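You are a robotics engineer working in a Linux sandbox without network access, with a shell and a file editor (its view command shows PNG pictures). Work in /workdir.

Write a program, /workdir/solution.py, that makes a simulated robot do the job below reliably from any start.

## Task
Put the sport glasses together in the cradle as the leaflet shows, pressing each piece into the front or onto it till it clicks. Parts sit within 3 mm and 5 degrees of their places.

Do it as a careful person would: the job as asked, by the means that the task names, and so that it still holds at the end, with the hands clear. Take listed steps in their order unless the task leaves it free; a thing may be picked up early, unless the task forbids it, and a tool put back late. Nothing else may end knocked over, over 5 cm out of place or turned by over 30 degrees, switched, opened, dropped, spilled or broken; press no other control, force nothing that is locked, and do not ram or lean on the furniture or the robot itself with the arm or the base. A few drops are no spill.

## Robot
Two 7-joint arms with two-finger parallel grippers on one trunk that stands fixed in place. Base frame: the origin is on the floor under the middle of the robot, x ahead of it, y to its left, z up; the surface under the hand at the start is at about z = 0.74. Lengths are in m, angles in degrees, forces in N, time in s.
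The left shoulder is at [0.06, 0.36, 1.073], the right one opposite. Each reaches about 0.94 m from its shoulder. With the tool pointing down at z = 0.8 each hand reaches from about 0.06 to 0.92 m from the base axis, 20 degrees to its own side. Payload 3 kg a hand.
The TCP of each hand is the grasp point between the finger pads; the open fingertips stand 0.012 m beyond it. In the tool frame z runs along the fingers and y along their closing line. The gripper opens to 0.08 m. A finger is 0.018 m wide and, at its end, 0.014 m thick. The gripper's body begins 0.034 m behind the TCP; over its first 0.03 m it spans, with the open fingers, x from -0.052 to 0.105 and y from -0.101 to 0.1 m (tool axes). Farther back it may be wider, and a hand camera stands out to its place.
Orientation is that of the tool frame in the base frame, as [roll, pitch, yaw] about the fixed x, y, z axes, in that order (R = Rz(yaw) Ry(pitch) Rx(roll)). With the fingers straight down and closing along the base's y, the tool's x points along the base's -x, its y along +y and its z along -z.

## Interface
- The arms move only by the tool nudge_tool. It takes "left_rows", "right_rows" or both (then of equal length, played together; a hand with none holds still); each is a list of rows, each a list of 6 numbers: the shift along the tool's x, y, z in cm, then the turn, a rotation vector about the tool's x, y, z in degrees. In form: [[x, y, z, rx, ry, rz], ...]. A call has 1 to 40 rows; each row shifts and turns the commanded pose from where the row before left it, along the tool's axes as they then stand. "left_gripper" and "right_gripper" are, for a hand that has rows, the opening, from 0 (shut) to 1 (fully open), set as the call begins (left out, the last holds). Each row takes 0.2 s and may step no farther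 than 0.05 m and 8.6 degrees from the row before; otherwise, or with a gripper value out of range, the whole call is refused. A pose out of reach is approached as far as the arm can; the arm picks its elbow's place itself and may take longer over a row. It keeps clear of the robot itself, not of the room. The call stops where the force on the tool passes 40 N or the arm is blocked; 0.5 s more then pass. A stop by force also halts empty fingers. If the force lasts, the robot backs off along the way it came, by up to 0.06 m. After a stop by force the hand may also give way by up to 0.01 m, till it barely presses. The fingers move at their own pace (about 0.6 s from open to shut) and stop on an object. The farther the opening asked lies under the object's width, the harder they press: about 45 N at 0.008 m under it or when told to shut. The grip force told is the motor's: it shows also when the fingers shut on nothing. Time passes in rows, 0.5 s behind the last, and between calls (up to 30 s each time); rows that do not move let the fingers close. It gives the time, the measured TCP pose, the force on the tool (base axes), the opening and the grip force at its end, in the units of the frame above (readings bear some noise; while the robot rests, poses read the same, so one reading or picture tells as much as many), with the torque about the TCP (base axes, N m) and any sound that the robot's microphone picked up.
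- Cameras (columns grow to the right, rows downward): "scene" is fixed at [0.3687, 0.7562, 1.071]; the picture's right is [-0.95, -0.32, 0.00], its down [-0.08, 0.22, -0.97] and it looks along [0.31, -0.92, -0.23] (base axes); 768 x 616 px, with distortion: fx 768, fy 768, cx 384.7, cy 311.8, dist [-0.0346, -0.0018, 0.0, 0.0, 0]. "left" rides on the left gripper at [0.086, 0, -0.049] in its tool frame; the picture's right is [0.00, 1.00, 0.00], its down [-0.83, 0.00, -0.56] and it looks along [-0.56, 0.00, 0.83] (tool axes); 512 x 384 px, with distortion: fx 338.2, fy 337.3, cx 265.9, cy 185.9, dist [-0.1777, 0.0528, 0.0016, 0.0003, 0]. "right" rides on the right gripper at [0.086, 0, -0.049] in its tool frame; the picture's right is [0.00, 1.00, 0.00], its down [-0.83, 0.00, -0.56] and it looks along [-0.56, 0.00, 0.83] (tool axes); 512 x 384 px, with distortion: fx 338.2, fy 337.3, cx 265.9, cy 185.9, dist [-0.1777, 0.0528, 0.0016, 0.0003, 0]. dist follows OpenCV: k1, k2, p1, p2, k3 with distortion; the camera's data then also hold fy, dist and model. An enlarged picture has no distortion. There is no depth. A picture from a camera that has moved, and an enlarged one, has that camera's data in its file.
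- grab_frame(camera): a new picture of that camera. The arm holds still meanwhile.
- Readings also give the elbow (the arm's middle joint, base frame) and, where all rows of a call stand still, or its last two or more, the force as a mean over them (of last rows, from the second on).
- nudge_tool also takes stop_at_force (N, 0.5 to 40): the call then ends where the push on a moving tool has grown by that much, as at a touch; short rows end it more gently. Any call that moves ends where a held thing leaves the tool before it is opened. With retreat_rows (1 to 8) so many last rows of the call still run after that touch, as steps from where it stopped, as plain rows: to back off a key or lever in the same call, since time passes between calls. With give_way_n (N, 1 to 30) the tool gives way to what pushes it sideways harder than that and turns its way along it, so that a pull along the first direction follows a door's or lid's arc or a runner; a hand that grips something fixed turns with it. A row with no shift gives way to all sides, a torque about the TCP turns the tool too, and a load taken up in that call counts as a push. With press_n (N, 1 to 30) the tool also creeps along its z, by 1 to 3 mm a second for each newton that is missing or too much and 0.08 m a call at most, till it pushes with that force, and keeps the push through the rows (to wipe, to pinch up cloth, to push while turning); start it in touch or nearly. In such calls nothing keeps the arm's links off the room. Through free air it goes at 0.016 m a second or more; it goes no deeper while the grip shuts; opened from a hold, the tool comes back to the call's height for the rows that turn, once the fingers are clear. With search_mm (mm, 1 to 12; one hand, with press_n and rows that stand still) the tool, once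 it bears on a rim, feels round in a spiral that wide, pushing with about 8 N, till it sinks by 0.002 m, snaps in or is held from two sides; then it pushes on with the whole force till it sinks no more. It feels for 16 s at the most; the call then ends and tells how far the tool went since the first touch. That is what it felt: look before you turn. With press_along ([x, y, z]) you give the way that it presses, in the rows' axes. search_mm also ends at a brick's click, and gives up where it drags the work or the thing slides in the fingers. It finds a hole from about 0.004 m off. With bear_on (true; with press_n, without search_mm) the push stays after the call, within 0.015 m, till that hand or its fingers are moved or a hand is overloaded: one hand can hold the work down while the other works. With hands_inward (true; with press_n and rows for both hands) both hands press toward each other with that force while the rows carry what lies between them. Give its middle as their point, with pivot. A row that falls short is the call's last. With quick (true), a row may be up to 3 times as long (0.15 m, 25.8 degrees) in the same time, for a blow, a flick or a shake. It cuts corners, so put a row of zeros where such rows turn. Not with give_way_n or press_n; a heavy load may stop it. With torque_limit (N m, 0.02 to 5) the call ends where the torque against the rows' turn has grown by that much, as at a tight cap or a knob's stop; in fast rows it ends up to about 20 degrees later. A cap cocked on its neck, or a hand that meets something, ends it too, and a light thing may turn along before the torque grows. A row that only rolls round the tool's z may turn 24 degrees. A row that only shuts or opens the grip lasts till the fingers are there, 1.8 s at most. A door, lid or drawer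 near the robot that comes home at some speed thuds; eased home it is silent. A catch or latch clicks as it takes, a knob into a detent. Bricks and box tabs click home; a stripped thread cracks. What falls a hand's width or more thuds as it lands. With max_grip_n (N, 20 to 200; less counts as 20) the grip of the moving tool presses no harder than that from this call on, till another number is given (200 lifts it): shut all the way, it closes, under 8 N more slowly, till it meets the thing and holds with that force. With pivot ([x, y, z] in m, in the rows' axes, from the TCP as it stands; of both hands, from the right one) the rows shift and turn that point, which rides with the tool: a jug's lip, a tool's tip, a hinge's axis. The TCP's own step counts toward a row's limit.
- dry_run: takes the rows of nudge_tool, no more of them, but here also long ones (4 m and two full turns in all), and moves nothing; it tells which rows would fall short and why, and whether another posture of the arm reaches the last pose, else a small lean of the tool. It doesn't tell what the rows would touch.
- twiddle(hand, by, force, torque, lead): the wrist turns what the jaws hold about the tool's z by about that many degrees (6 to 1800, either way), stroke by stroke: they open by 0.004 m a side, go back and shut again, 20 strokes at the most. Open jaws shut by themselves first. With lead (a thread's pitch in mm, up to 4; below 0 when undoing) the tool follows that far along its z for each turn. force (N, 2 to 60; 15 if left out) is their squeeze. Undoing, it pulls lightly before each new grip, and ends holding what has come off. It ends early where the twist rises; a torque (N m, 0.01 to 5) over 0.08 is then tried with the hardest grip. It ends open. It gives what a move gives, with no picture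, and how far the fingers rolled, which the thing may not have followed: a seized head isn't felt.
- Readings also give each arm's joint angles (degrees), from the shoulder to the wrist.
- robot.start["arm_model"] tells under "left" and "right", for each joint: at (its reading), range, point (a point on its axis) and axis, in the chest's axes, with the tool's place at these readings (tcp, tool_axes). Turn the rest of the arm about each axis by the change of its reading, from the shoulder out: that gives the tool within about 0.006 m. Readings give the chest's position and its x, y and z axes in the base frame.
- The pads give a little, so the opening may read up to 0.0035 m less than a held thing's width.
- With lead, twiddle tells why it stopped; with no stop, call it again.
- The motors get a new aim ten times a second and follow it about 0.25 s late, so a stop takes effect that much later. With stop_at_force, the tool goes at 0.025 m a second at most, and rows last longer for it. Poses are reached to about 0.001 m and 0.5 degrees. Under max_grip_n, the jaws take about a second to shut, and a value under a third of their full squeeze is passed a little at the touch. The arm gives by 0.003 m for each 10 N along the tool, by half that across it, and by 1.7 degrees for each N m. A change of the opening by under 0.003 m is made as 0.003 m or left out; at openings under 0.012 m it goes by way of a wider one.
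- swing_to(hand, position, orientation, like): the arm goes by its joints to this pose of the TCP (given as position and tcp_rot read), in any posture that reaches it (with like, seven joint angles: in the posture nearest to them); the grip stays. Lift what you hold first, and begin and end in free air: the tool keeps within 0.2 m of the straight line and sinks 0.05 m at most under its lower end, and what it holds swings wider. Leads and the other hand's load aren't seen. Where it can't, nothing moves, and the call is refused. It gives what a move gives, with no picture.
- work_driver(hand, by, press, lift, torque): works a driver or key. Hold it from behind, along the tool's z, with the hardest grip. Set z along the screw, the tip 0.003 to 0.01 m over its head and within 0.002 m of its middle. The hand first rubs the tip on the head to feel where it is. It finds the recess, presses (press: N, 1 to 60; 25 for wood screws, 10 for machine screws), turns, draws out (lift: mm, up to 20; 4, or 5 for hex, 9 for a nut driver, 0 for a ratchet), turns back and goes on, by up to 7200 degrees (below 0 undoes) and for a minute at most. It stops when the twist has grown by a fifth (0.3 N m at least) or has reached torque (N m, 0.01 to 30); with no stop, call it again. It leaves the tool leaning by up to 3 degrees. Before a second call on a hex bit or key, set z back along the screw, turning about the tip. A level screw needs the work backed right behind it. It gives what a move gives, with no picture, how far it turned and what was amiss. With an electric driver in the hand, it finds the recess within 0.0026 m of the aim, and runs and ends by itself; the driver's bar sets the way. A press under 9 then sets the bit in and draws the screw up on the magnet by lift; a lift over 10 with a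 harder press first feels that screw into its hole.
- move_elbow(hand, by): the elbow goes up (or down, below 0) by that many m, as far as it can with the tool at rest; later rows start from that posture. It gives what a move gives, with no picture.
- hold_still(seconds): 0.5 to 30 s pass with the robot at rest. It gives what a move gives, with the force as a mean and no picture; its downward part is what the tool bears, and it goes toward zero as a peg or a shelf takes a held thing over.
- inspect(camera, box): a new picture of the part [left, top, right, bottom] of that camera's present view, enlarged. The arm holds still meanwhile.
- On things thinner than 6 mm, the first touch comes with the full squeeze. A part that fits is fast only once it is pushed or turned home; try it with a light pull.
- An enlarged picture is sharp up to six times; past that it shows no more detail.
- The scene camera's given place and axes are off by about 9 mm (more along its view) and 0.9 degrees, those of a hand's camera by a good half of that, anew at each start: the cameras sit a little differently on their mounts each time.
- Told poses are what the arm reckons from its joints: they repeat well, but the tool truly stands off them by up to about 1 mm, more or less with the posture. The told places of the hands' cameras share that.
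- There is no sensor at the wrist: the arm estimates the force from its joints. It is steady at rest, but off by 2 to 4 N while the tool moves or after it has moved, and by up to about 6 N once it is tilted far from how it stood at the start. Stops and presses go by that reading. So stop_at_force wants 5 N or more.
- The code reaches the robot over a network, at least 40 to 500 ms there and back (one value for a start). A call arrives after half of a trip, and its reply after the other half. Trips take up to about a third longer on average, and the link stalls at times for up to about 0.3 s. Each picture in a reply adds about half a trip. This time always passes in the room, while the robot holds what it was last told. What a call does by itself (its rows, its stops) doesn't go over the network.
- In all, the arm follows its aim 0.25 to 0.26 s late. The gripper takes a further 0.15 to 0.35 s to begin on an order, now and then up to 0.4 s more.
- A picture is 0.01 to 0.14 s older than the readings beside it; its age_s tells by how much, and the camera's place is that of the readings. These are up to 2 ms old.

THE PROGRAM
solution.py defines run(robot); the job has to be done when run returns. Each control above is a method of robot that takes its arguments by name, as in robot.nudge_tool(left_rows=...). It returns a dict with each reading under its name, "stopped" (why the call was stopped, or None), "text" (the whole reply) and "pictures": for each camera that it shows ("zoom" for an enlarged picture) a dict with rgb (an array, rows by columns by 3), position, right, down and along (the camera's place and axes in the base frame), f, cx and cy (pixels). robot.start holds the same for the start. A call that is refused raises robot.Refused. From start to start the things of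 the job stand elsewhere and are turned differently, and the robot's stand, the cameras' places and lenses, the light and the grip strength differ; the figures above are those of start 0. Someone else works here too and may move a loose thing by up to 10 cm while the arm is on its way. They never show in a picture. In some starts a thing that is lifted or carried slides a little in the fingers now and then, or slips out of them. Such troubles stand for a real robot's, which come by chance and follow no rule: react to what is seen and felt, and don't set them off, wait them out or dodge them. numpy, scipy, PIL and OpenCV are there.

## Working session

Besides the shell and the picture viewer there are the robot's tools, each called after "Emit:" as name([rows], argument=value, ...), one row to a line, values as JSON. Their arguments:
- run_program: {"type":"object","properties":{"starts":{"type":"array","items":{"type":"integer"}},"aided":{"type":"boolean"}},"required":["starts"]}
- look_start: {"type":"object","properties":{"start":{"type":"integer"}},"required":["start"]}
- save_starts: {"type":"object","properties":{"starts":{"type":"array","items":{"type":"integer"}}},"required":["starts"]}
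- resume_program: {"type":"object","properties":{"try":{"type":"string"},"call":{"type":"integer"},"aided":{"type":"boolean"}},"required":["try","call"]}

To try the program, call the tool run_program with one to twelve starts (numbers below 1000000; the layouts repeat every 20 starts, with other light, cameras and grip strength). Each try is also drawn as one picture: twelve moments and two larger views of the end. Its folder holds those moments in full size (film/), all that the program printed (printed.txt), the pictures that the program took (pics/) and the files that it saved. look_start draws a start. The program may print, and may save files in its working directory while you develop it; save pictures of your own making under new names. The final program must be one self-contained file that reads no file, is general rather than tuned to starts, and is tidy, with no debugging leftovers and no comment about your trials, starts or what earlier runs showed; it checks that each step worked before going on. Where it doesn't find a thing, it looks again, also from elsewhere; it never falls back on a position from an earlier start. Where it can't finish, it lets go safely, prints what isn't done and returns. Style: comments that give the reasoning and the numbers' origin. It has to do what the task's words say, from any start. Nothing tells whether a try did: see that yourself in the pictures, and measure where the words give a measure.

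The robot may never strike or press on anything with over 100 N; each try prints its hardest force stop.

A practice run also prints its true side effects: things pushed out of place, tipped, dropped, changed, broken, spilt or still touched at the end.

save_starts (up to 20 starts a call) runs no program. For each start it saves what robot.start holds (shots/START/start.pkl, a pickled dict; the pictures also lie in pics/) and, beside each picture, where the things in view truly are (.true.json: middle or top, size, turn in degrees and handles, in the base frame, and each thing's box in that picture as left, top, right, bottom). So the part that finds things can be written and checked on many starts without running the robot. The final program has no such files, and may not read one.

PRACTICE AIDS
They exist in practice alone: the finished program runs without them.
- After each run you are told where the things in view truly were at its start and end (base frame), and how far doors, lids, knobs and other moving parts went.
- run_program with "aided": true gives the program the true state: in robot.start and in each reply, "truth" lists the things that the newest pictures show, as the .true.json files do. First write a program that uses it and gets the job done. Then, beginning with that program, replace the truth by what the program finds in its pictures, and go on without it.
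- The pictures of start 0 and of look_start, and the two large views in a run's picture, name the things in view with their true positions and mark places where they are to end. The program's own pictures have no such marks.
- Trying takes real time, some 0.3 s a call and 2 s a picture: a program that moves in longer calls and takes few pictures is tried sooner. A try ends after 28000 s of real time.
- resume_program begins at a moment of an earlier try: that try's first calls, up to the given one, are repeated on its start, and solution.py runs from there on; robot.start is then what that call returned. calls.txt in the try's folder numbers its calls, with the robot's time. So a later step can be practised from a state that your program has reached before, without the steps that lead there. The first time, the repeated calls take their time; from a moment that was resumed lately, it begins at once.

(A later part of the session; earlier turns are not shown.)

Emit:
run_program(starts=[0,1,13,3,4,5,6,7], aided=true)

```text
start 0: the program ran to its end; ended at 1564 s after 985 calls; force stops 0; side effects: none; picture: runs/020_start0/film.png
truly, at the start (base frame, m): frame front middle [0.803, 0.202, 0.767], turned -95.0 degrees; left mirror lens middle [0.685, 0.182, 0.764], turned -95.0 degrees; nose pad middle [0.807, 0.079, 0.753], turned 4.0 degrees; brow pad middle [0.59, -0.014, 0.753], turned 122.0 degrees; side shield middle [0.684, -0.189, 0.772], turned -95.0 degrees; left sport temple middle [0.764, -0.19, 0.816], turned -95.0 degrees; ear grip middle [0.651, -0.123, 0.753], turned -94.0 degrees; right mirror lens middle [0.692, 0.267, 0.764], turned -95.0 degrees; nose pad middle [0.846, 0.034, 0.744], turned -35.0 degrees; brow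 pad middle [0.607, 0.231, 0.753], turned -109.0 degrees; side shield middle [0.691, -0.104, 0.772], turned -95.0 degrees; right sport temple middle [0.77, -0.116, 0.816], turned -95.0 degrees; ear grip middle [0.529, -0.219, 0.751], turned -95.0 degrees; brown mailer left inner wall middle [0.603, -0.276, 0.741], turned to 0.0 degrees (shut 90.0, open 0.0); brown mailer left wall top middle [0.6, -0.31, 0.741], turned to 0.0 degrees (shut 90.0, open 0.0); brown mailer left outer wall middle [0.597, -0.345, 0.741], turned to -0.0 degrees (shut 90.0, open 0.0)
truly, at the end (base frame, m): frame front middle [0.694, 0.039, 0.769], turned -94.0 degrees; left mirror lens middle [0.689, 0.002, 0.766], turned -94.0 degrees; nose pad middle [0.688, 0.028, 0.774], turned 87.0 degrees; brow pad middle [0.715, 0.003, 0.774], turned -94.0 degrees; side shield middle [0.682, -0.031, 0.789], turned -95.0 degrees; left sport temple middle [0.704, -0.03, 0.833], turned -94.0 degrees; ear grip middle [0.709, 0.101, 0.889], turned 86.0 degrees; right mirror lens middle [0.694, 0.076, 0.766], turned -94.0 degrees; nose pad middle [0.69, 0.05, 0.774], turned 87.0 degrees; brow pad middle [0.72, 0.071, 0.774], turned -94.0 degrees; side shield middle [0.691, 0.11, 0.789], turned -94.0 degrees; right sport temple middle [0.713, 0.105, 0.833], turned -94.0 degrees; ear grip middle [0.701, -0.026, 0.889], turned -94.0 degrees
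truly, parts that move: brown mailer left inner wall turns from 90 (shut) to 0 (open) degrees: 0 at the start, 0 to 0 on the way, 0 at the end; brown mailer left wall top turns from 90 (shut) to 0 (open) degrees: 0 at the start, 0 to 0 on the way, 0 at the end; brown mailer left outer wall turns from 90 (shut) to 0 (open) degrees: -0 at the start, -0 to -0 on the way, -0 at the end; brown mailer left front ear turns from 90 (shut) to 0 (open) degrees: -0 at the start, -0 to -0 on the way, -0 at the end; brown mailer left back ear turns from 90 (shut) to 0 (open) degrees: 0 at the start, 0 to 0 on the way, 0 at the end; brown mailer left lid wing turns from 90 (shut) to 0 (open) degrees: 0 at the start, 0 to 0 on the way, 0 at the end
Trying again: the nose pad is not where it was
Trying again: the temple did not click
calls 985 real 1649 llnnbbssttee

start 1: the program ran to its end; ended at 1744 s after 981 calls; force stops 0; side effects: none; picture: runs/020_start1/film.png
truly, at the start (base frame, m): frame front middle [0.812, 0.248, 0.767], turned -92.0 degrees; left mirror lens middle [0.695, 0.222, 0.764], turned -92.0 degrees; nose pad middle [0.522, 0.306, 0.753], turned -151.0 degrees; brow pad middle [0.627, -0.001, 0.753], turned -39.0 degrees; side shield middle [0.713, -0.15, 0.772], turned -92.0 degrees; left sport temple middle [0.793, -0.146, 0.816], turned -92.0 degrees; ear grip middle [0.533, -0.126, 0.753], turned 82.0 degrees; right mirror lens middle [0.697, 0.306, 0.764], turned -92.0 degrees; nose pad middle [0.5, 0.082, 0.745], turned 161.0 degrees; brow pad middle [0.613, 0.133, 0.753], turned 94.0 degrees; side shield middle [0.716, -0.064, 0.772], turned -92.0 degrees; right sport temple middle [0.795, -0.072, 0.816], turned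 -92.0 degrees; ear grip middle [0.487, -0.076, 0.744], turned -102.0 degrees; brown mailer left front ear middle [0.546, -0.316, 0.741], turned to -0.0 degrees (shut 90.0, open 0.0); nose rest middle [0.748, 0.451, 0.776], turned -92.0 degrees; brown mailer left inner wall middle [0.637, -0.24, 0.741], turned to 0.0 degrees (shut 90.0, open 0.0)
truly, at the end (base frame, m): frame front middle [0.712, 0.079, 0.769], turned -92.0 degrees; left mirror lens middle [0.708, 0.042, 0.766], turned -92.0 degrees; nose pad middle [0.708, 0.09, 0.774], turned 88.0 degrees; brow pad middle [0.734, 0.044, 0.774], turned -92.0 degrees; side shield middle [0.702, 0.008, 0.789], turned -91.0 degrees; left sport temple middle [0.724, 0.011, 0.833], turned -94.0 degrees; ear grip middle [0.721, 0.015, 0.889], turned -94.0 degrees; right mirror lens middle [0.711, 0.116, 0.766], turned -92.0 degrees; nose pad middle [0.707, 0.068, 0.774], turned 88.0 degrees; brow pad middle [0.737, 0.112, 0.774], turned -92.0 degrees; side shield middle [0.707, 0.15, 0.789], turned -92.0 degrees; right sport temple middle [0.729, 0.146, 0.833], turned -93.0 degrees; ear grip middle [0.725, 0.142, 0.889], turned 87.0 degrees
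truly, parts that move: brown mailer left front ear turns from 90 (shut) to 0 (open) degrees: -0 at the start, -0 to -0 on the way, -0 at the end; brown mailer left inner wall turns from 90 (shut) to 0 (open) degrees: 0 at the start, 0 to 0 on the way, 0 at the end; brown mailer left lid wing turns from 90 (shut) to 0 (open) degrees: 0 at the start, 0 to 0 on the way, 0 at the end; brown mailer left back ear turns from 90 (shut) to 0 (open) degrees: 0 at the start, 0 to 0 on the way, 0 at the end; brown mailer lid turns from 90 (shut) to 0 (open) degrees: -0 at the start, -0 to -0 on the way, -0 at the end; brown mailer left wall top turns from 90 (shut) to 0 (open) degrees: 0 at the start, 0 to 0 on the way, 0 at the end; brown mailer left outer wall turns from 90 (shut) to 0 (open) degrees: -0 at the start, -0 to -0 on the way, -0 at the end
calls 981 real 1759 llnnbbssttee

start 13: the program ran to its end; ended at 1532 s after 1045 calls; force stops 0; side effects: none; picture: runs/020_start13/film.png
truly, at the start (base frame, m): frame front middle [0.757, 0.081, 0.767], turned -93.0 degrees; left mirror lens middle [0.64, 0.058, 0.764], turned -93.0 degrees; nose pad middle [0.579, 0.047, 0.753], turned 34.0 degrees; brow pad middle [0.812, -0.22, 0.744], turned -77.0 degrees; side shield middle [0.652, -0.314, 0.772], turned -93.0 degrees; left sport temple middle [0.731, -0.312, 0.816], turned -93.0 degrees; ear grip middle [0.572, -0.01, 0.753], turned 150.0 degrees; right mirror lens middle [0.644, 0.142, 0.764], turned -93.0 degrees; nose pad middle [0.459, 0.144, 0.749], turned 177.0 degrees; brow pad middle [0.422, -0.334, 0.744], turned -85.0 degrees; side shield middle [0.656, -0.228, 0.772], turned -93.0 degrees; right sport temple middle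 [0.735, -0.238, 0.816], turned -93.0 degrees; ear grip middle [0.757, -0.079, 0.753], turned 19.0 degrees; nose rest middle [0.697, 0.286, 0.776], turned -93.0 degrees; nose rest middle [0.757, 0.283, 0.776], turned -93.0 degrees; brown mailer left inner wall middle [0.574, -0.403, 0.741], turned to 0.0 degrees (shut 90.0, open 0.0)
truly, at the end (base frame, m): frame front middle [0.654, -0.086, 0.769], turned -93.0 degrees; left mirror lens middle [0.649, -0.123, 0.766], turned -93.0 degrees; nose pad middle [0.648, -0.096, 0.774], turned -93.0 degrees; brow pad middle [0.675, -0.121, 0.774], turned 87.0 degrees; side shield middle [0.643, -0.156, 0.789], turned -92.0 degrees; left sport temple middle [0.665, -0.154, 0.833], turned -93.0 degrees; ear grip middle [0.661, -0.15, 0.889], turned -93.0 degrees; right mirror lens middle [0.653, -0.048, 0.766], turned -93.0 degrees; nose pad middle [0.65, -0.074, 0.774], turned 87.0 degrees; brow pad middle [0.679, -0.053, 0.774], turned 88.0 degrees; side shield middle [0.65, -0.015, 0.789], turned -93.0 degrees; right sport temple middle [0.672, -0.019, 0.833], turned -93.0 degrees; ear grip middle [0.668, -0.023, 0.889], turned 87.0 degrees
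truly, parts that move: brown mailer left inner wall turns from 90 (shut) to 0 (open) degrees: 0 at the start, 0 to 0 on the way, 0 at the end; brown mailer left front ear turns from 90 (shut) to 0 (open) degrees: -0 at the start, -0 to -0 on the way, -0 at the end; brown mailer left wall top turns from 90 (shut) to 0 (open) degrees: 0 at the start, 0 to 0 on the way, 0 at the end; brown mailer left back ear turns from 90 (shut) to 0 (open) degrees: 0 at the start, 0 to 0 on the way, 0 at the end; brown mailer left lid wing turns from 90 (shut) to 0 (open) degrees: 0 at the start, 0 to 0 on the way, 0 at the end
Trying again: the ear grip is not where it was
calls 1045 real 1558 llnnbbssttee

start 3: the program ran to its end; ended at 1405 s after 929 calls; force stops 0; side effects: none; picture: runs/020_start3/film.png
truly, at the start (base frame, m): frame front middle [0.691, 0.15, 0.767], turned -93.0 degrees; left mirror lens middle [0.573, 0.127, 0.764], turned -93.0 degrees; nose pad middle [0.502, -0.067, 0.753], turned -35.0 degrees; brow pad middle [0.462, -0.011, 0.753], turned -68.0 degrees; side shield middle [0.581, -0.245, 0.772], turned -93.0 degrees; left sport temple middle [0.661, -0.244, 0.816], turned -93.0 degrees; ear grip middle [0.405, -0.098, 0.753], turned -53.0 degrees; right mirror lens middle [0.578, 0.212, 0.764], turned -93.0 degrees; nose pad middle [0.639, 0.255, 0.744], turned -121.0 degrees; brow pad middle [0.696, -0.118, 0.753], turned -64.0 degrees; side shield middle [0.586, -0.159, 0.772], turned -93.0 degrees; right sport temple middle [0.665, -0.169, 0.816], turned -93.0 degrees; ear grip middle [0.639, -0.333, 0.744], turned 71.0 degrees; brown mailer left inner wall middle [0.502, -0.333, 0.741], turned to 0.0 degrees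 (shut 90.0, open 0.0); brown mailer left wall top middle [0.5, -0.367, 0.741], turned to 0.0 degrees (shut 90.0, open 0.0); brown mailer left outer wall middle [0.498, -0.402, 0.741], turned to -0.0 degrees (shut 90.0, open 0.0)
truly, at the end (base frame, m): frame front middle [0.586, -0.016, 0.769], turned -92.0 degrees; left mirror lens middle [0.581, -0.053, 0.766], turned -92.0 degrees; nose pad middle [0.58, -0.027, 0.774], turned 87.0 degrees; brow pad middle [0.61, 0.017, 0.774], turned -91.0 degrees; side shield middle [0.575, -0.086, 0.789], turned -93.0 degrees; left sport temple middle [0.597, -0.084, 0.833], turned -93.0 degrees; ear grip middle [0.594, -0.08, 0.889], turned -93.0 degrees; right mirror lens middle [0.584, 0.022, 0.766], turned -92.0 degrees; nose pad middle [0.581, -0.004, 0.774], turned 88.0 degrees; brow pad middle [0.607, -0.051, 0.774], turned -92.0 degrees; side shield middle [0.581, 0.055, 0.789], turned -92.0 degrees; right sport temple middle [0.603, 0.051, 0.833], turned -93.0 degrees; ear grip middle [0.599, 0.047, 0.889], turned 89.0 degrees
truly, parts that move: brown mailer left inner wall turns from 90 (shut) to 0 (open) degrees: 0 at the start, 0 to 0 on the way, 0 at the end; brown mailer left wall top turns from 90 (shut) to 0 (open) degrees: 0 at the start, 0 to 0 on the way, 0 at the end; brown mailer left outer wall turns from 90 (shut) to 0 (open) degrees: -0 at the start, -0 to -0 on the way, -0 at the end; left temple of the red display sunglasses turns from 88 (shut) to 0 (open) degrees: 88.1 at the start, 88.1 to 88.1 on the way, 88.1 at the end; brown mailer left back ear turns from 90 (shut) to 0 (open) degrees: 0 at the start, 0 to 0 on the way, 0 at the end; brown mailer left lid wing turns from 90 (shut)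 to 0 (open) degrees: 0 at the start, 0 to 0 on the way, 0 at the end
calls 929 real 1505 llnnbbssttee

start 4: the program ran to its end; ended at 1885 s after 1217 calls; force stops 1, the hardest at 40 N; side effects: none; picture: runs/020_start4/film.png
truly, at the start (base frame, m): frame front middle [0.636, 0.267, 0.767], turned -92.0 degrees; left mirror lens middle [0.52, 0.241, 0.764], turned -92.0 degrees; nose pad middle [0.685, 0.001, 0.744], turned -84.0 degrees; brow pad middle [0.416, -0.212, 0.746], turned -155.0 degrees; side shield middle [0.539, -0.13, 0.772], turned -92.0 degrees; left sport temple middle [0.618, -0.127, 0.816], turned -92.0 degrees; ear grip middle [0.325, -0.02, 0.744], turned -88.0 degrees; right mirror lens middle [0.522, 0.326, 0.764], turned -92.0 degrees; nose pad middle [0.371, 0.054, 0.753], turned -32.0 degrees; brow pad middle [0.619, -0.023, 0.753], turned -3.0 degrees; side shield middle [0.541, -0.044, 0.772], turned -92.0 degrees; right sport temple middle [0.62, -0.052, 0.816], turned -92.0 degrees; ear grip middle [0.622, -0.182, 0.749], turned -92.0 degrees; brown mailer left lid wing middle [0.561, -0.277, 0.741], turned to 0.0 degrees (shut 90.0, open 0.0); glazing cradle middle [0.532, 0.098, 0.759], turned -92.0 degrees; brown mailer tuck flap middle [0.678, -0.351, 0.741], turned to -0.0 degrees (shut 90.0, open 0.0)
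truly, at the end (base frame, m): frame front middle [0.537, 0.082, 0.769], turned -94.0 degrees; left mirror lens middle [0.531, 0.045, 0.766], turned -94.0 degrees; nose pad middle [0.531, 0.071, 0.774], turned 86.0 degrees; brow pad middle [0.558, 0.046, 0.774], turned -95.0 degrees; side shield middle [0.525, 0.012, 0.789], turned -93.0 degrees; left sport temple middle [0.547, 0.014, 0.833], turned -93.0 degrees; ear grip middle [0.325, -0.02, 0.744], turned -88.0 degrees; right mirror lens middle [0.537, 0.119, 0.766], turned -94.0 degrees; nose pad middle [0.533, 0.093, 0.774], turned 86.0 degrees; brow pad middle [0.562, 0.114, 0.774], turned -94.0 degrees; side shield middle [0.534, 0.153, 0.789], turned -95.0 degrees; right sport temple middle [0.556, 0.148, 0.833], turned -94.0 degrees; ear grip middle [0.369, 0.098, 0.764], turned 40.0 degrees
truly, parts that move: brown mailer left lid wing turns from 90 (shut) to 0 (open) degrees: 0 at the start, 0 to 0 on the way, 0 at the end; brown mailer tuck flap turns from 90 (shut) to 0 (open) degrees: -0 at the start, -0 to -0 on the way, -0 at the end; brown mailer left inner wall turns from 90 (shut) to 0 (open) degrees: 0 at the start, 0 to 0 on the way, 0 at the end; brown mailer left wall top turns from 90 (shut) to 0 (open) degrees: 0 at the start, 0 to 0 on the way, -0 at the end; brown mailer left back ear turns from 90 (shut) to 0 (open) degrees: 0 at the start, 0 to 0 on the way, 0 at the end; brown mailer left outer wall turns from 90 (shut) to 0 (open) degrees: -0 at the start, -0 to -0 on the way, -0 at the end; brown mailer lid turns from 90 (shut) to 0 (open) degrees: -0 at the start, -0 to -0 on the way, -0 at the end
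Trying again: the fingers met something over the nose pad
Trying again: the ear grip did not click
Trying again: the ear grip did not click
Trying again: the temple's end was not seen
Trying again: the temple's end was not seen
Trying again: the temple's end was not seen
Trying again: the temple's end was not seen
Trying again: the temple's end was not seen
Trying again: the temple's end was not seen
Giving up: the ear grip could not be fitted. Not fitted: ear grip, ear grip.
calls 1217 real 1994 llnnbbsstt--

start 5: the program ran to its end; ended at 1516 s after 1017 calls; force stops 0; side effects: none; picture: runs/020_start5/film.png
truly, at the start (base frame, m): frame front middle [0.738, 0.117, 0.767], turned -97.0 degrees; left mirror lens middle [0.62, 0.102, 0.764], turned -97.0 degrees; nose pad middle [0.754, -0.094, 0.753], turned 0.0 degrees; brow pad middle [0.699, -0.137, 0.753], turned -100.0 degrees; side shield middle [0.606, -0.27, 0.772], turned -97.0 degrees; left sport temple middle [0.685, -0.274, 0.816], turned -97.0 degrees; ear grip middle [0.538, 0.033, 0.753], turned 8.0 degrees; right mirror lens middle [0.63, 0.186, 0.764], turned -97.0 degrees; nose pad middle [0.574, 0.226, 0.753], turned 40.0 degrees; brow pad middle [0.516, -0.089, 0.753], turned -21.0 degrees; side shield middle [0.616, -0.184, 0.772], turned -97.0 degrees; right sport temple middle [0.694, -0.199, 0.816], turned -97.0 degrees; ear grip middle [0.722, -0.279, 0.753], turned 44.0 degrees; nose rest middle [0.692, 0.326, 0.776], turned -97.0 degrees; brown mailer left inner wall middle [0.522, -0.354, 0.741], turned to 0.0 degrees (shut 90.0, open 0.0); nose rest middle [0.752, 0.319, 0.776], turned -97.0 degrees
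truly, at the end (base frame, m): frame front middle [0.624, -0.042, 0.769], turned -96.0 degrees; left mirror lens middle [0.617, -0.079, 0.766], turned -96.0 degrees; nose pad middle [0.618, -0.053, 0.774], turned -96.0 degrees; brow pad middle [0.65, -0.011, 0.774], turned -96.0 degrees; side shield middle [0.609, -0.112, 0.789], turned -96.0 degrees; left sport temple middle [0.631, -0.111, 0.833], turned -95.0 degrees; ear grip middle [0.641, 0.02, 0.889], turned 84.0 degrees; right mirror lens middle [0.625, -0.005, 0.766], turned -96.0 degrees; nose pad middle [0.62, -0.031, 0.774], turned 84.0 degrees; brow pad middle [0.643, -0.078, 0.774], turned -97.0 degrees; side shield middle [0.623, 0.029, 0.789], turned -98.0 degrees; right sport temple middle [0.645, 0.024, 0.833], turned -96.0 degrees; ear grip middle [0.627, -0.107, 0.889], turned -95.0 degrees
truly, parts that move: brown mailer left inner wall turns from 90 (shut) to 0 (open) degrees: 0 at the start, 0 to 0 on the way, 0 at the end; brown mailer left lid wing turns from 90 (shut) to 0 (open) degrees: 0 at the start, 0 to 0 on the way, 0 at the end; brown mailer left back ear turns from 90 (shut) to 0 (open) degrees: 0 at the start, 0 to 0 on the way, 0 at the end; brown mailer left wall top turns from 90 (shut) to 0 (open) degrees: 0 at the start, 0 to 0 on the way, 0 at the end
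Trying again: the brow pad is not where it was
calls 1017 real 1624 llnnbbssttee

start 6: the program ran to its end; ended at 1356 s after 814 calls; force stops 0; side effects: none; picture: runs/020_start6/film.png
truly, at the start (base frame, m): frame front middle [0.723, 0.263, 0.767], turned -91.0 degrees; left mirror lens middle [0.606, 0.236, 0.764], turned -91.0 degrees; nose pad middle [0.436, 0.211, 0.753], turned -3.0 degrees; brow pad middle [0.431, -0.175, 0.751], turned -49.0 degrees; side shield middle [0.627, -0.135, 0.772], turned -91.0 degrees; left sport temple middle [0.707, -0.132, 0.816], turned -91.0 degrees; ear grip middle [0.662, -0.128, 0.753], turned 71.0 degrees; right mirror lens middle [0.608, 0.321, 0.764], turned -91.0 degrees; nose pad middle [0.703, 0.095, 0.753], turned -33.0 degrees; brow pad middle [0.504, -0.162, 0.753], turned -172.0 degrees; side shield middle [0.629, -0.049, 0.772], turned -91.0 degrees; right sport temple middle [0.709, -0.057, 0.816], turned -91.0 degrees; ear grip middle [0.46, -0.018, 0.753], turned -74.0 degrees; glazing cradle middle [0.619, 0.093, 0.759], turned -91.0 degrees; glasses job board middle [0.594, 0.094, 0.754], turned -91.0 degrees; brown mailer left inner wall middle [0.552, -0.226, 0.741], turned to 0.0 degrees (shut 90.0, open 0.0)
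truly, at the end (base frame, m): frame front middle [0.629, 0.092, 0.769], turned -91.0 degrees; left mirror lens middle [0.625, 0.055, 0.766], turned -91.0 degrees; nose pad middle [0.624, 0.103, 0.774], turned -92.0 degrees; brow pad middle [0.653, 0.125, 0.774], turned -91.0 degrees; side shield middle [0.62, 0.022, 0.789], turned -92.0 degrees; left sport temple middle [0.642, 0.024, 0.833], turned -92.0 degrees; ear grip middle [0.641, 0.155, 0.889], turned 88.0 degrees; right mirror lens middle [0.627, 0.129, 0.766], turned -92.0 degrees; nose pad middle [0.624, 0.081, 0.774], turned -92.0 degrees; brow pad middle [0.651, 0.057, 0.774], turned -92.0 degrees; side shield middle [0.623, 0.163, 0.789], turned -91.0 degrees; right sport temple middle [0.645, 0.159, 0.833], turned -91.0 degrees; ear grip middle [0.638, 0.028, 0.889], turned -92.0 degrees
truly, parts that move: brown mailer left inner wall turns from 90 (shut) to 0 (open) degrees: 0 at the start, 0 to 0 on the way, 0 at the end; brown mailer left front ear turns from 90 (shut) to 0 (open) degrees: -0 at the start, -0 to -0 on the way, -0 at the end; brown mailer left wall top turns from 90 (shut) to 0 (open) degrees: 0 at the start, 0 to 0 on the way, 0 at the end; brown mailer left outer wall turns from 90 (shut) to 0 (open) degrees: -0 at the start, -0 to -0 on the way, -0 at the end; brown mailer left back ear turns from 90 (shut) to 0 (open) degrees: 0 at the start, 0 to 0 on the way, 0 at the end; brown mailer left lid wing turns from 90 (shut) to 0 (open) degrees: 0 at the start, 0 to 0 on the way, 0 at the end
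calls 814 real 1461 llnnbbssttee

start 7: the program ran to its end; ended at 1034 s after 791 calls; force stops 0; side effects: none; picture: runs/020_start7/film.png
truly, at the start (base frame, m): frame front middle [0.763, 0.226, 0.767], turned -85.0 degrees; left mirror lens middle [0.65, 0.186, 0.764], turned -85.0 degrees; nose pad middle [0.758, -0.034, 0.753], turned 19.0 degrees; brow pad middle [0.608, -0.119, 0.753], turned -122.0 degrees; side shield middle [0.712, -0.181, 0.772], turned -85.0 degrees; left sport temple middle [0.791, -0.168, 0.816], turned -85.0 degrees; ear grip middle [0.711, -0.159, 0.753], turned 127.0 degrees; right mirror lens middle [0.643, 0.27, 0.764], turned -85.0 degrees; nose pad middle [0.602, 0.013, 0.753], turned -23.0 degrees; brow pad middle [0.634, -0.313, 0.747], turned 164.0 degrees; side shield middle [0.705, -0.095, 0.772], turned -85.0 degrees; right sport temple middle [0.784, -0.093, 0.816], turned -85.0 degrees; ear grip middle [0.741, 0.086, 0.753], turned -53.0 degrees; brown mailer left inner wall middle [0.618, -0.319, 0.741], turned to 0.0 degrees (shut 90.0, open 0.0); brown mailer left wall top middle [0.619, -0.353, 0.741], turned to 0.0 degrees (shut 90.0, open 0.0); glasses job board middle [0.654, 0.043, 0.754], turned -85.0 degrees
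truly, at the end (base frame, m): frame front middle [0.683, 0.045, 0.769], turned -85.0 degrees; left mirror lens middle [0.684, 0.008, 0.766], turned -85.0 degrees; nose pad middle [0.677, 0.056, 0.774], turned -86.0 degrees; brow pad middle [0.704, 0.081, 0.774], turned -85.0 degrees; side shield middle [0.713, -0.181, 0.772], turned -85.0 degrees; left sport temple middle [0.791, -0.167, 0.816], turned -85.0 degrees; ear grip middle [0.711, -0.159, 0.753], turned 131.0 degrees; right mirror lens middle [0.677, 0.082, 0.766], turned -85.0 degrees; nose pad middle [0.679, 0.034, 0.774], turned 95.0 degrees; brow pad middle [0.709, 0.013, 0.774], turned -85.0 degrees; side shield middle [0.736, -0.093, 0.766], turned -88.0 degrees; right sport temple middle [0.785, -0.094, 0.816], turned -85.0 degrees; ear grip middle [0.741, 0.086, 0.753], turned -55.0 degrees
truly, parts that move: brown mailer left inner wall turns from 90 (shut) to 0 (open) degrees: 0 at the start, 0 to 0 on the way, 0 at the end; brown mailer left wall top turns from 90 (shut) to 0 (open) degrees: 0 at the start, 0 to 0 on the way, -0 at the end; brown mailer left outer wall turns from 90 (shut) to 0 (open) degrees: -0 at the start, -0 to -0 on the way, 0 at the end
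Trying again: the right arm finds no way
Trying again: the right arm finds no way
Trying again: the right arm finds no way
Trying again: the right arm finds no way
Trying again: the right arm finds no way
Trying again: the right arm finds no way
Trying again: the right arm finds no way
Trying again: the right arm finds no way
Trying again: the right arm finds no way
Trying again: the right arm finds no way
Trying again: the right arm finds no way
Trying again: the right arm finds no way
Trying again: the right arm finds no way
Trying again: the right arm finds no way
Giving up: the side shield could not be fitted. Not fitted: side shield, side shield, temple, temple, ear grip, ear grip.
calls 791 real 1064 llnnbb------
```

```bash
cd /workdir; cat /tmp/rand0.txt | tail -60; wc -l dev/*.py
```

```text
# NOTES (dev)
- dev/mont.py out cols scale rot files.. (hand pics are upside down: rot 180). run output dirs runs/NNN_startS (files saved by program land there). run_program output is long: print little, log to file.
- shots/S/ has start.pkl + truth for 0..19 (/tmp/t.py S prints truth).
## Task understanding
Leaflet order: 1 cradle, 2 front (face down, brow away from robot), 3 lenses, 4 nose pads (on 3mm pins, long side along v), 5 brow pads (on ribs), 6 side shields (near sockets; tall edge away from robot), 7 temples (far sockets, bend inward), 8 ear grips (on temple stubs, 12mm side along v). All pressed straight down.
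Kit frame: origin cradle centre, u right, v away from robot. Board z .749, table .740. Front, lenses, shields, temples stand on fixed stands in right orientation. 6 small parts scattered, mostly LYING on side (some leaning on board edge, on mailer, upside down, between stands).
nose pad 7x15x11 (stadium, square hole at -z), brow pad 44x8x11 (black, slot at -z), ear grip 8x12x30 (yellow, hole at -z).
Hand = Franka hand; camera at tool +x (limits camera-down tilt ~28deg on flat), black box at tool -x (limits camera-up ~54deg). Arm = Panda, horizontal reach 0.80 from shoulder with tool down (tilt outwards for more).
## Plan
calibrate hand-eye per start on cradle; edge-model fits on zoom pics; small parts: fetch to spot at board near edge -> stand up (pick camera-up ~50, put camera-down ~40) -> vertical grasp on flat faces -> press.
dev/t.py S prints truth. Scatter repeats every 20 starts. Kit layout (mm, u,v): front centre(-172.5,99.5) z.761-.774; lenses (-227.5,-16.4)[goes to u<0 seat],(-142.7,-16.3) z.763-.765; shields bbox centre (142,13.7),(228,13.7) z.751-.792; temples bbox (147.5,93)[goes to u<0],(222.2,93) z.751-.881; board u+-265, v -195..145; cradle 190x90.
0/17 n:RLL n:LRR b:RLL b:LL e:RL e:LR 29s
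1/9 n:RRR n:LL b:LRR b:RRR e:L e:R 27s
2/16 n:LRR n:LLL b:LL b:RR e:L e:RR 38s
3/16 n:RR n:RRR b:RLL b:LL e:RL e:R 36s
4/14 n:LLL n:LLL b:RLL b:RLL e:RL e:LR 60s
5/13 n:RRR n:RLR b:RR b:RRR e:LL e:RR 38s
6/8 n:LLRR n:!![-274.  186.   -5.] b:LR b:LL e:L e:LR 47s
7/18 n:LRL n:RRL b:RRR b:R e:RL e:LR 44s
8/14 n:RRL n:RL b:LL b:LL e:RL e:RR 45s
9/8 n:LRR n:RLR b:RRR b:RR e:RL e:LR 31s
10/15 n:LLL n:RLL b:RLL b:RLL e:LL e:LR 40s
11/2 n:L n:RLL b:LL b:RLR e:RL e:RR 32s
12/12 n:LL n:LRL b:RLL b:LRR e:L e:R 30s
13/17 n:LL n:!![-278.  158.   -5.] b:RL b:RR e:L e:LR 27s
14/3 n:RRR n:RRL b:LRR b:RLL e:LL e:LR 47s
15/18 n:LRR n:RLL b:LR b:LLL e:LL e:R 38s
16/10 n:RL n:RRL b:LRR b:LL e:L e:LR 27s
17/14 n:LL n:LLL b:LL b:LLL e:LL e:RR 37s
18/17 n:LLL n:!![184. 157.  -5.] b:RL b:LLL e:LL e:R 46s
19/11 n:LLL n:LL b:LLL b:LLL e:RL e:R 30s
20/17 n:LRL n:LR b:L b:RR e:RL e:RR 27s
21/6 n:LL n:LLR b:RLL b:LR e:L e:R 25s
22/15 n:LLL n:R b:LL b:RLL e:LL e:RR 40s
23/0 n:LLL n:LL b:RLL b:LR e:RL e:R 27s
24/7 n:LRL n:LLL b:RL b:RR e:RL e:RR 34s
25/10 n:LLR n:RL b:RRR b:LL e:LL e:LR 31s
26/17 n:!![169. 118.   4.] n:LLL b:RRL b:RRR e:RL e:RR 78s
27/0 n:LLRL n:LLL b:RL b:LLL e:L e:RR 44s
28/13 n:RRR n:RR b:RR b:RRR e:RL e:RR 22s
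29/18 n:LR n:RRL b:RRR b:RLL e:L e:R 46s
30/2 n:RLL n:LRL b:RRL b:RR e:RL e:RR 44s
31/10 n:LLLR n:RRR b:RR b:RR e:RL e:R 42s
32/17 n:!![-77.  66.   4.] n:!![103. 156.  -5.] b:RL b:LLL e:LL e:R 68s
33/17 n:LRR n:RL b:L b:LRL e:L e:LR 25s
34/1 n:LL n:RLL b:RLL b:LLL e:LL e:!![ 29. 171.  -5.] 37s
35/2 n:LLL n:RLL b:LLL b:RR e:RL e:R 22s
36/7 n:LRL n:RLL b:!![200. 162.  -4.] b:LLL e:RL e:R 57s
37/3 n:LRL n:LL b:LL b:LLL e:RL e:R 34s
38/4 n:RLR n:RRR b:LR b:RLL e:L e:R 25s
39/19 n:LRR n:LRL b:LR b:RL e:L e:R 22s
   241 dev/arm.py
    42 dev/base.py
   274 dev/bench.py
    20 dev/bias.py
    31 dev/cal2.py
    49 dev/cal_off.py
   344 dev/core.py
   263 dev/core_old.py
   104 dev/dbg.py
    13 dev/e1.py
    43 dev/e10.py
    33 dev/e2.py
    43 dev/e3.py
    38 dev/e4.py
    33 dev/e5.py
    46 dev/e6.py
    40 dev/e7.py
    22 dev/e8.py
    32 dev/e9.py
    22 dev/g1.py
    18 dev/g2.py
    17 dev/g3.py
    25 dev/g4.py
    15 dev/g5.py
    16 dev/g6.py
    20 dev/g7.py
    11 dev/g8.py
    16 dev/handpic.py
    17 dev/holdtest.py
    17 dev/holetest.py
    16 dev/ins.py
   270 dev/job.py
    96 dev/kit.py
    10 dev/mont.py
    80 dev/off.py
   135 dev/parts.py
   165 dev/plan.py
    35 dev/randplan.py
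    23 dev/rect0.py
    17 dev/replay.py
    16 dev/reshare.py
    46 dev/room.py
     9 dev/show.py
    49 dev/simplan.py
    35 dev/smoke.py
     4 dev/sub.py
    13 dev/t.py
     7 dev/t_off.py
    10 dev/tb.py
    16 dev/widths.py
  2957 total
```

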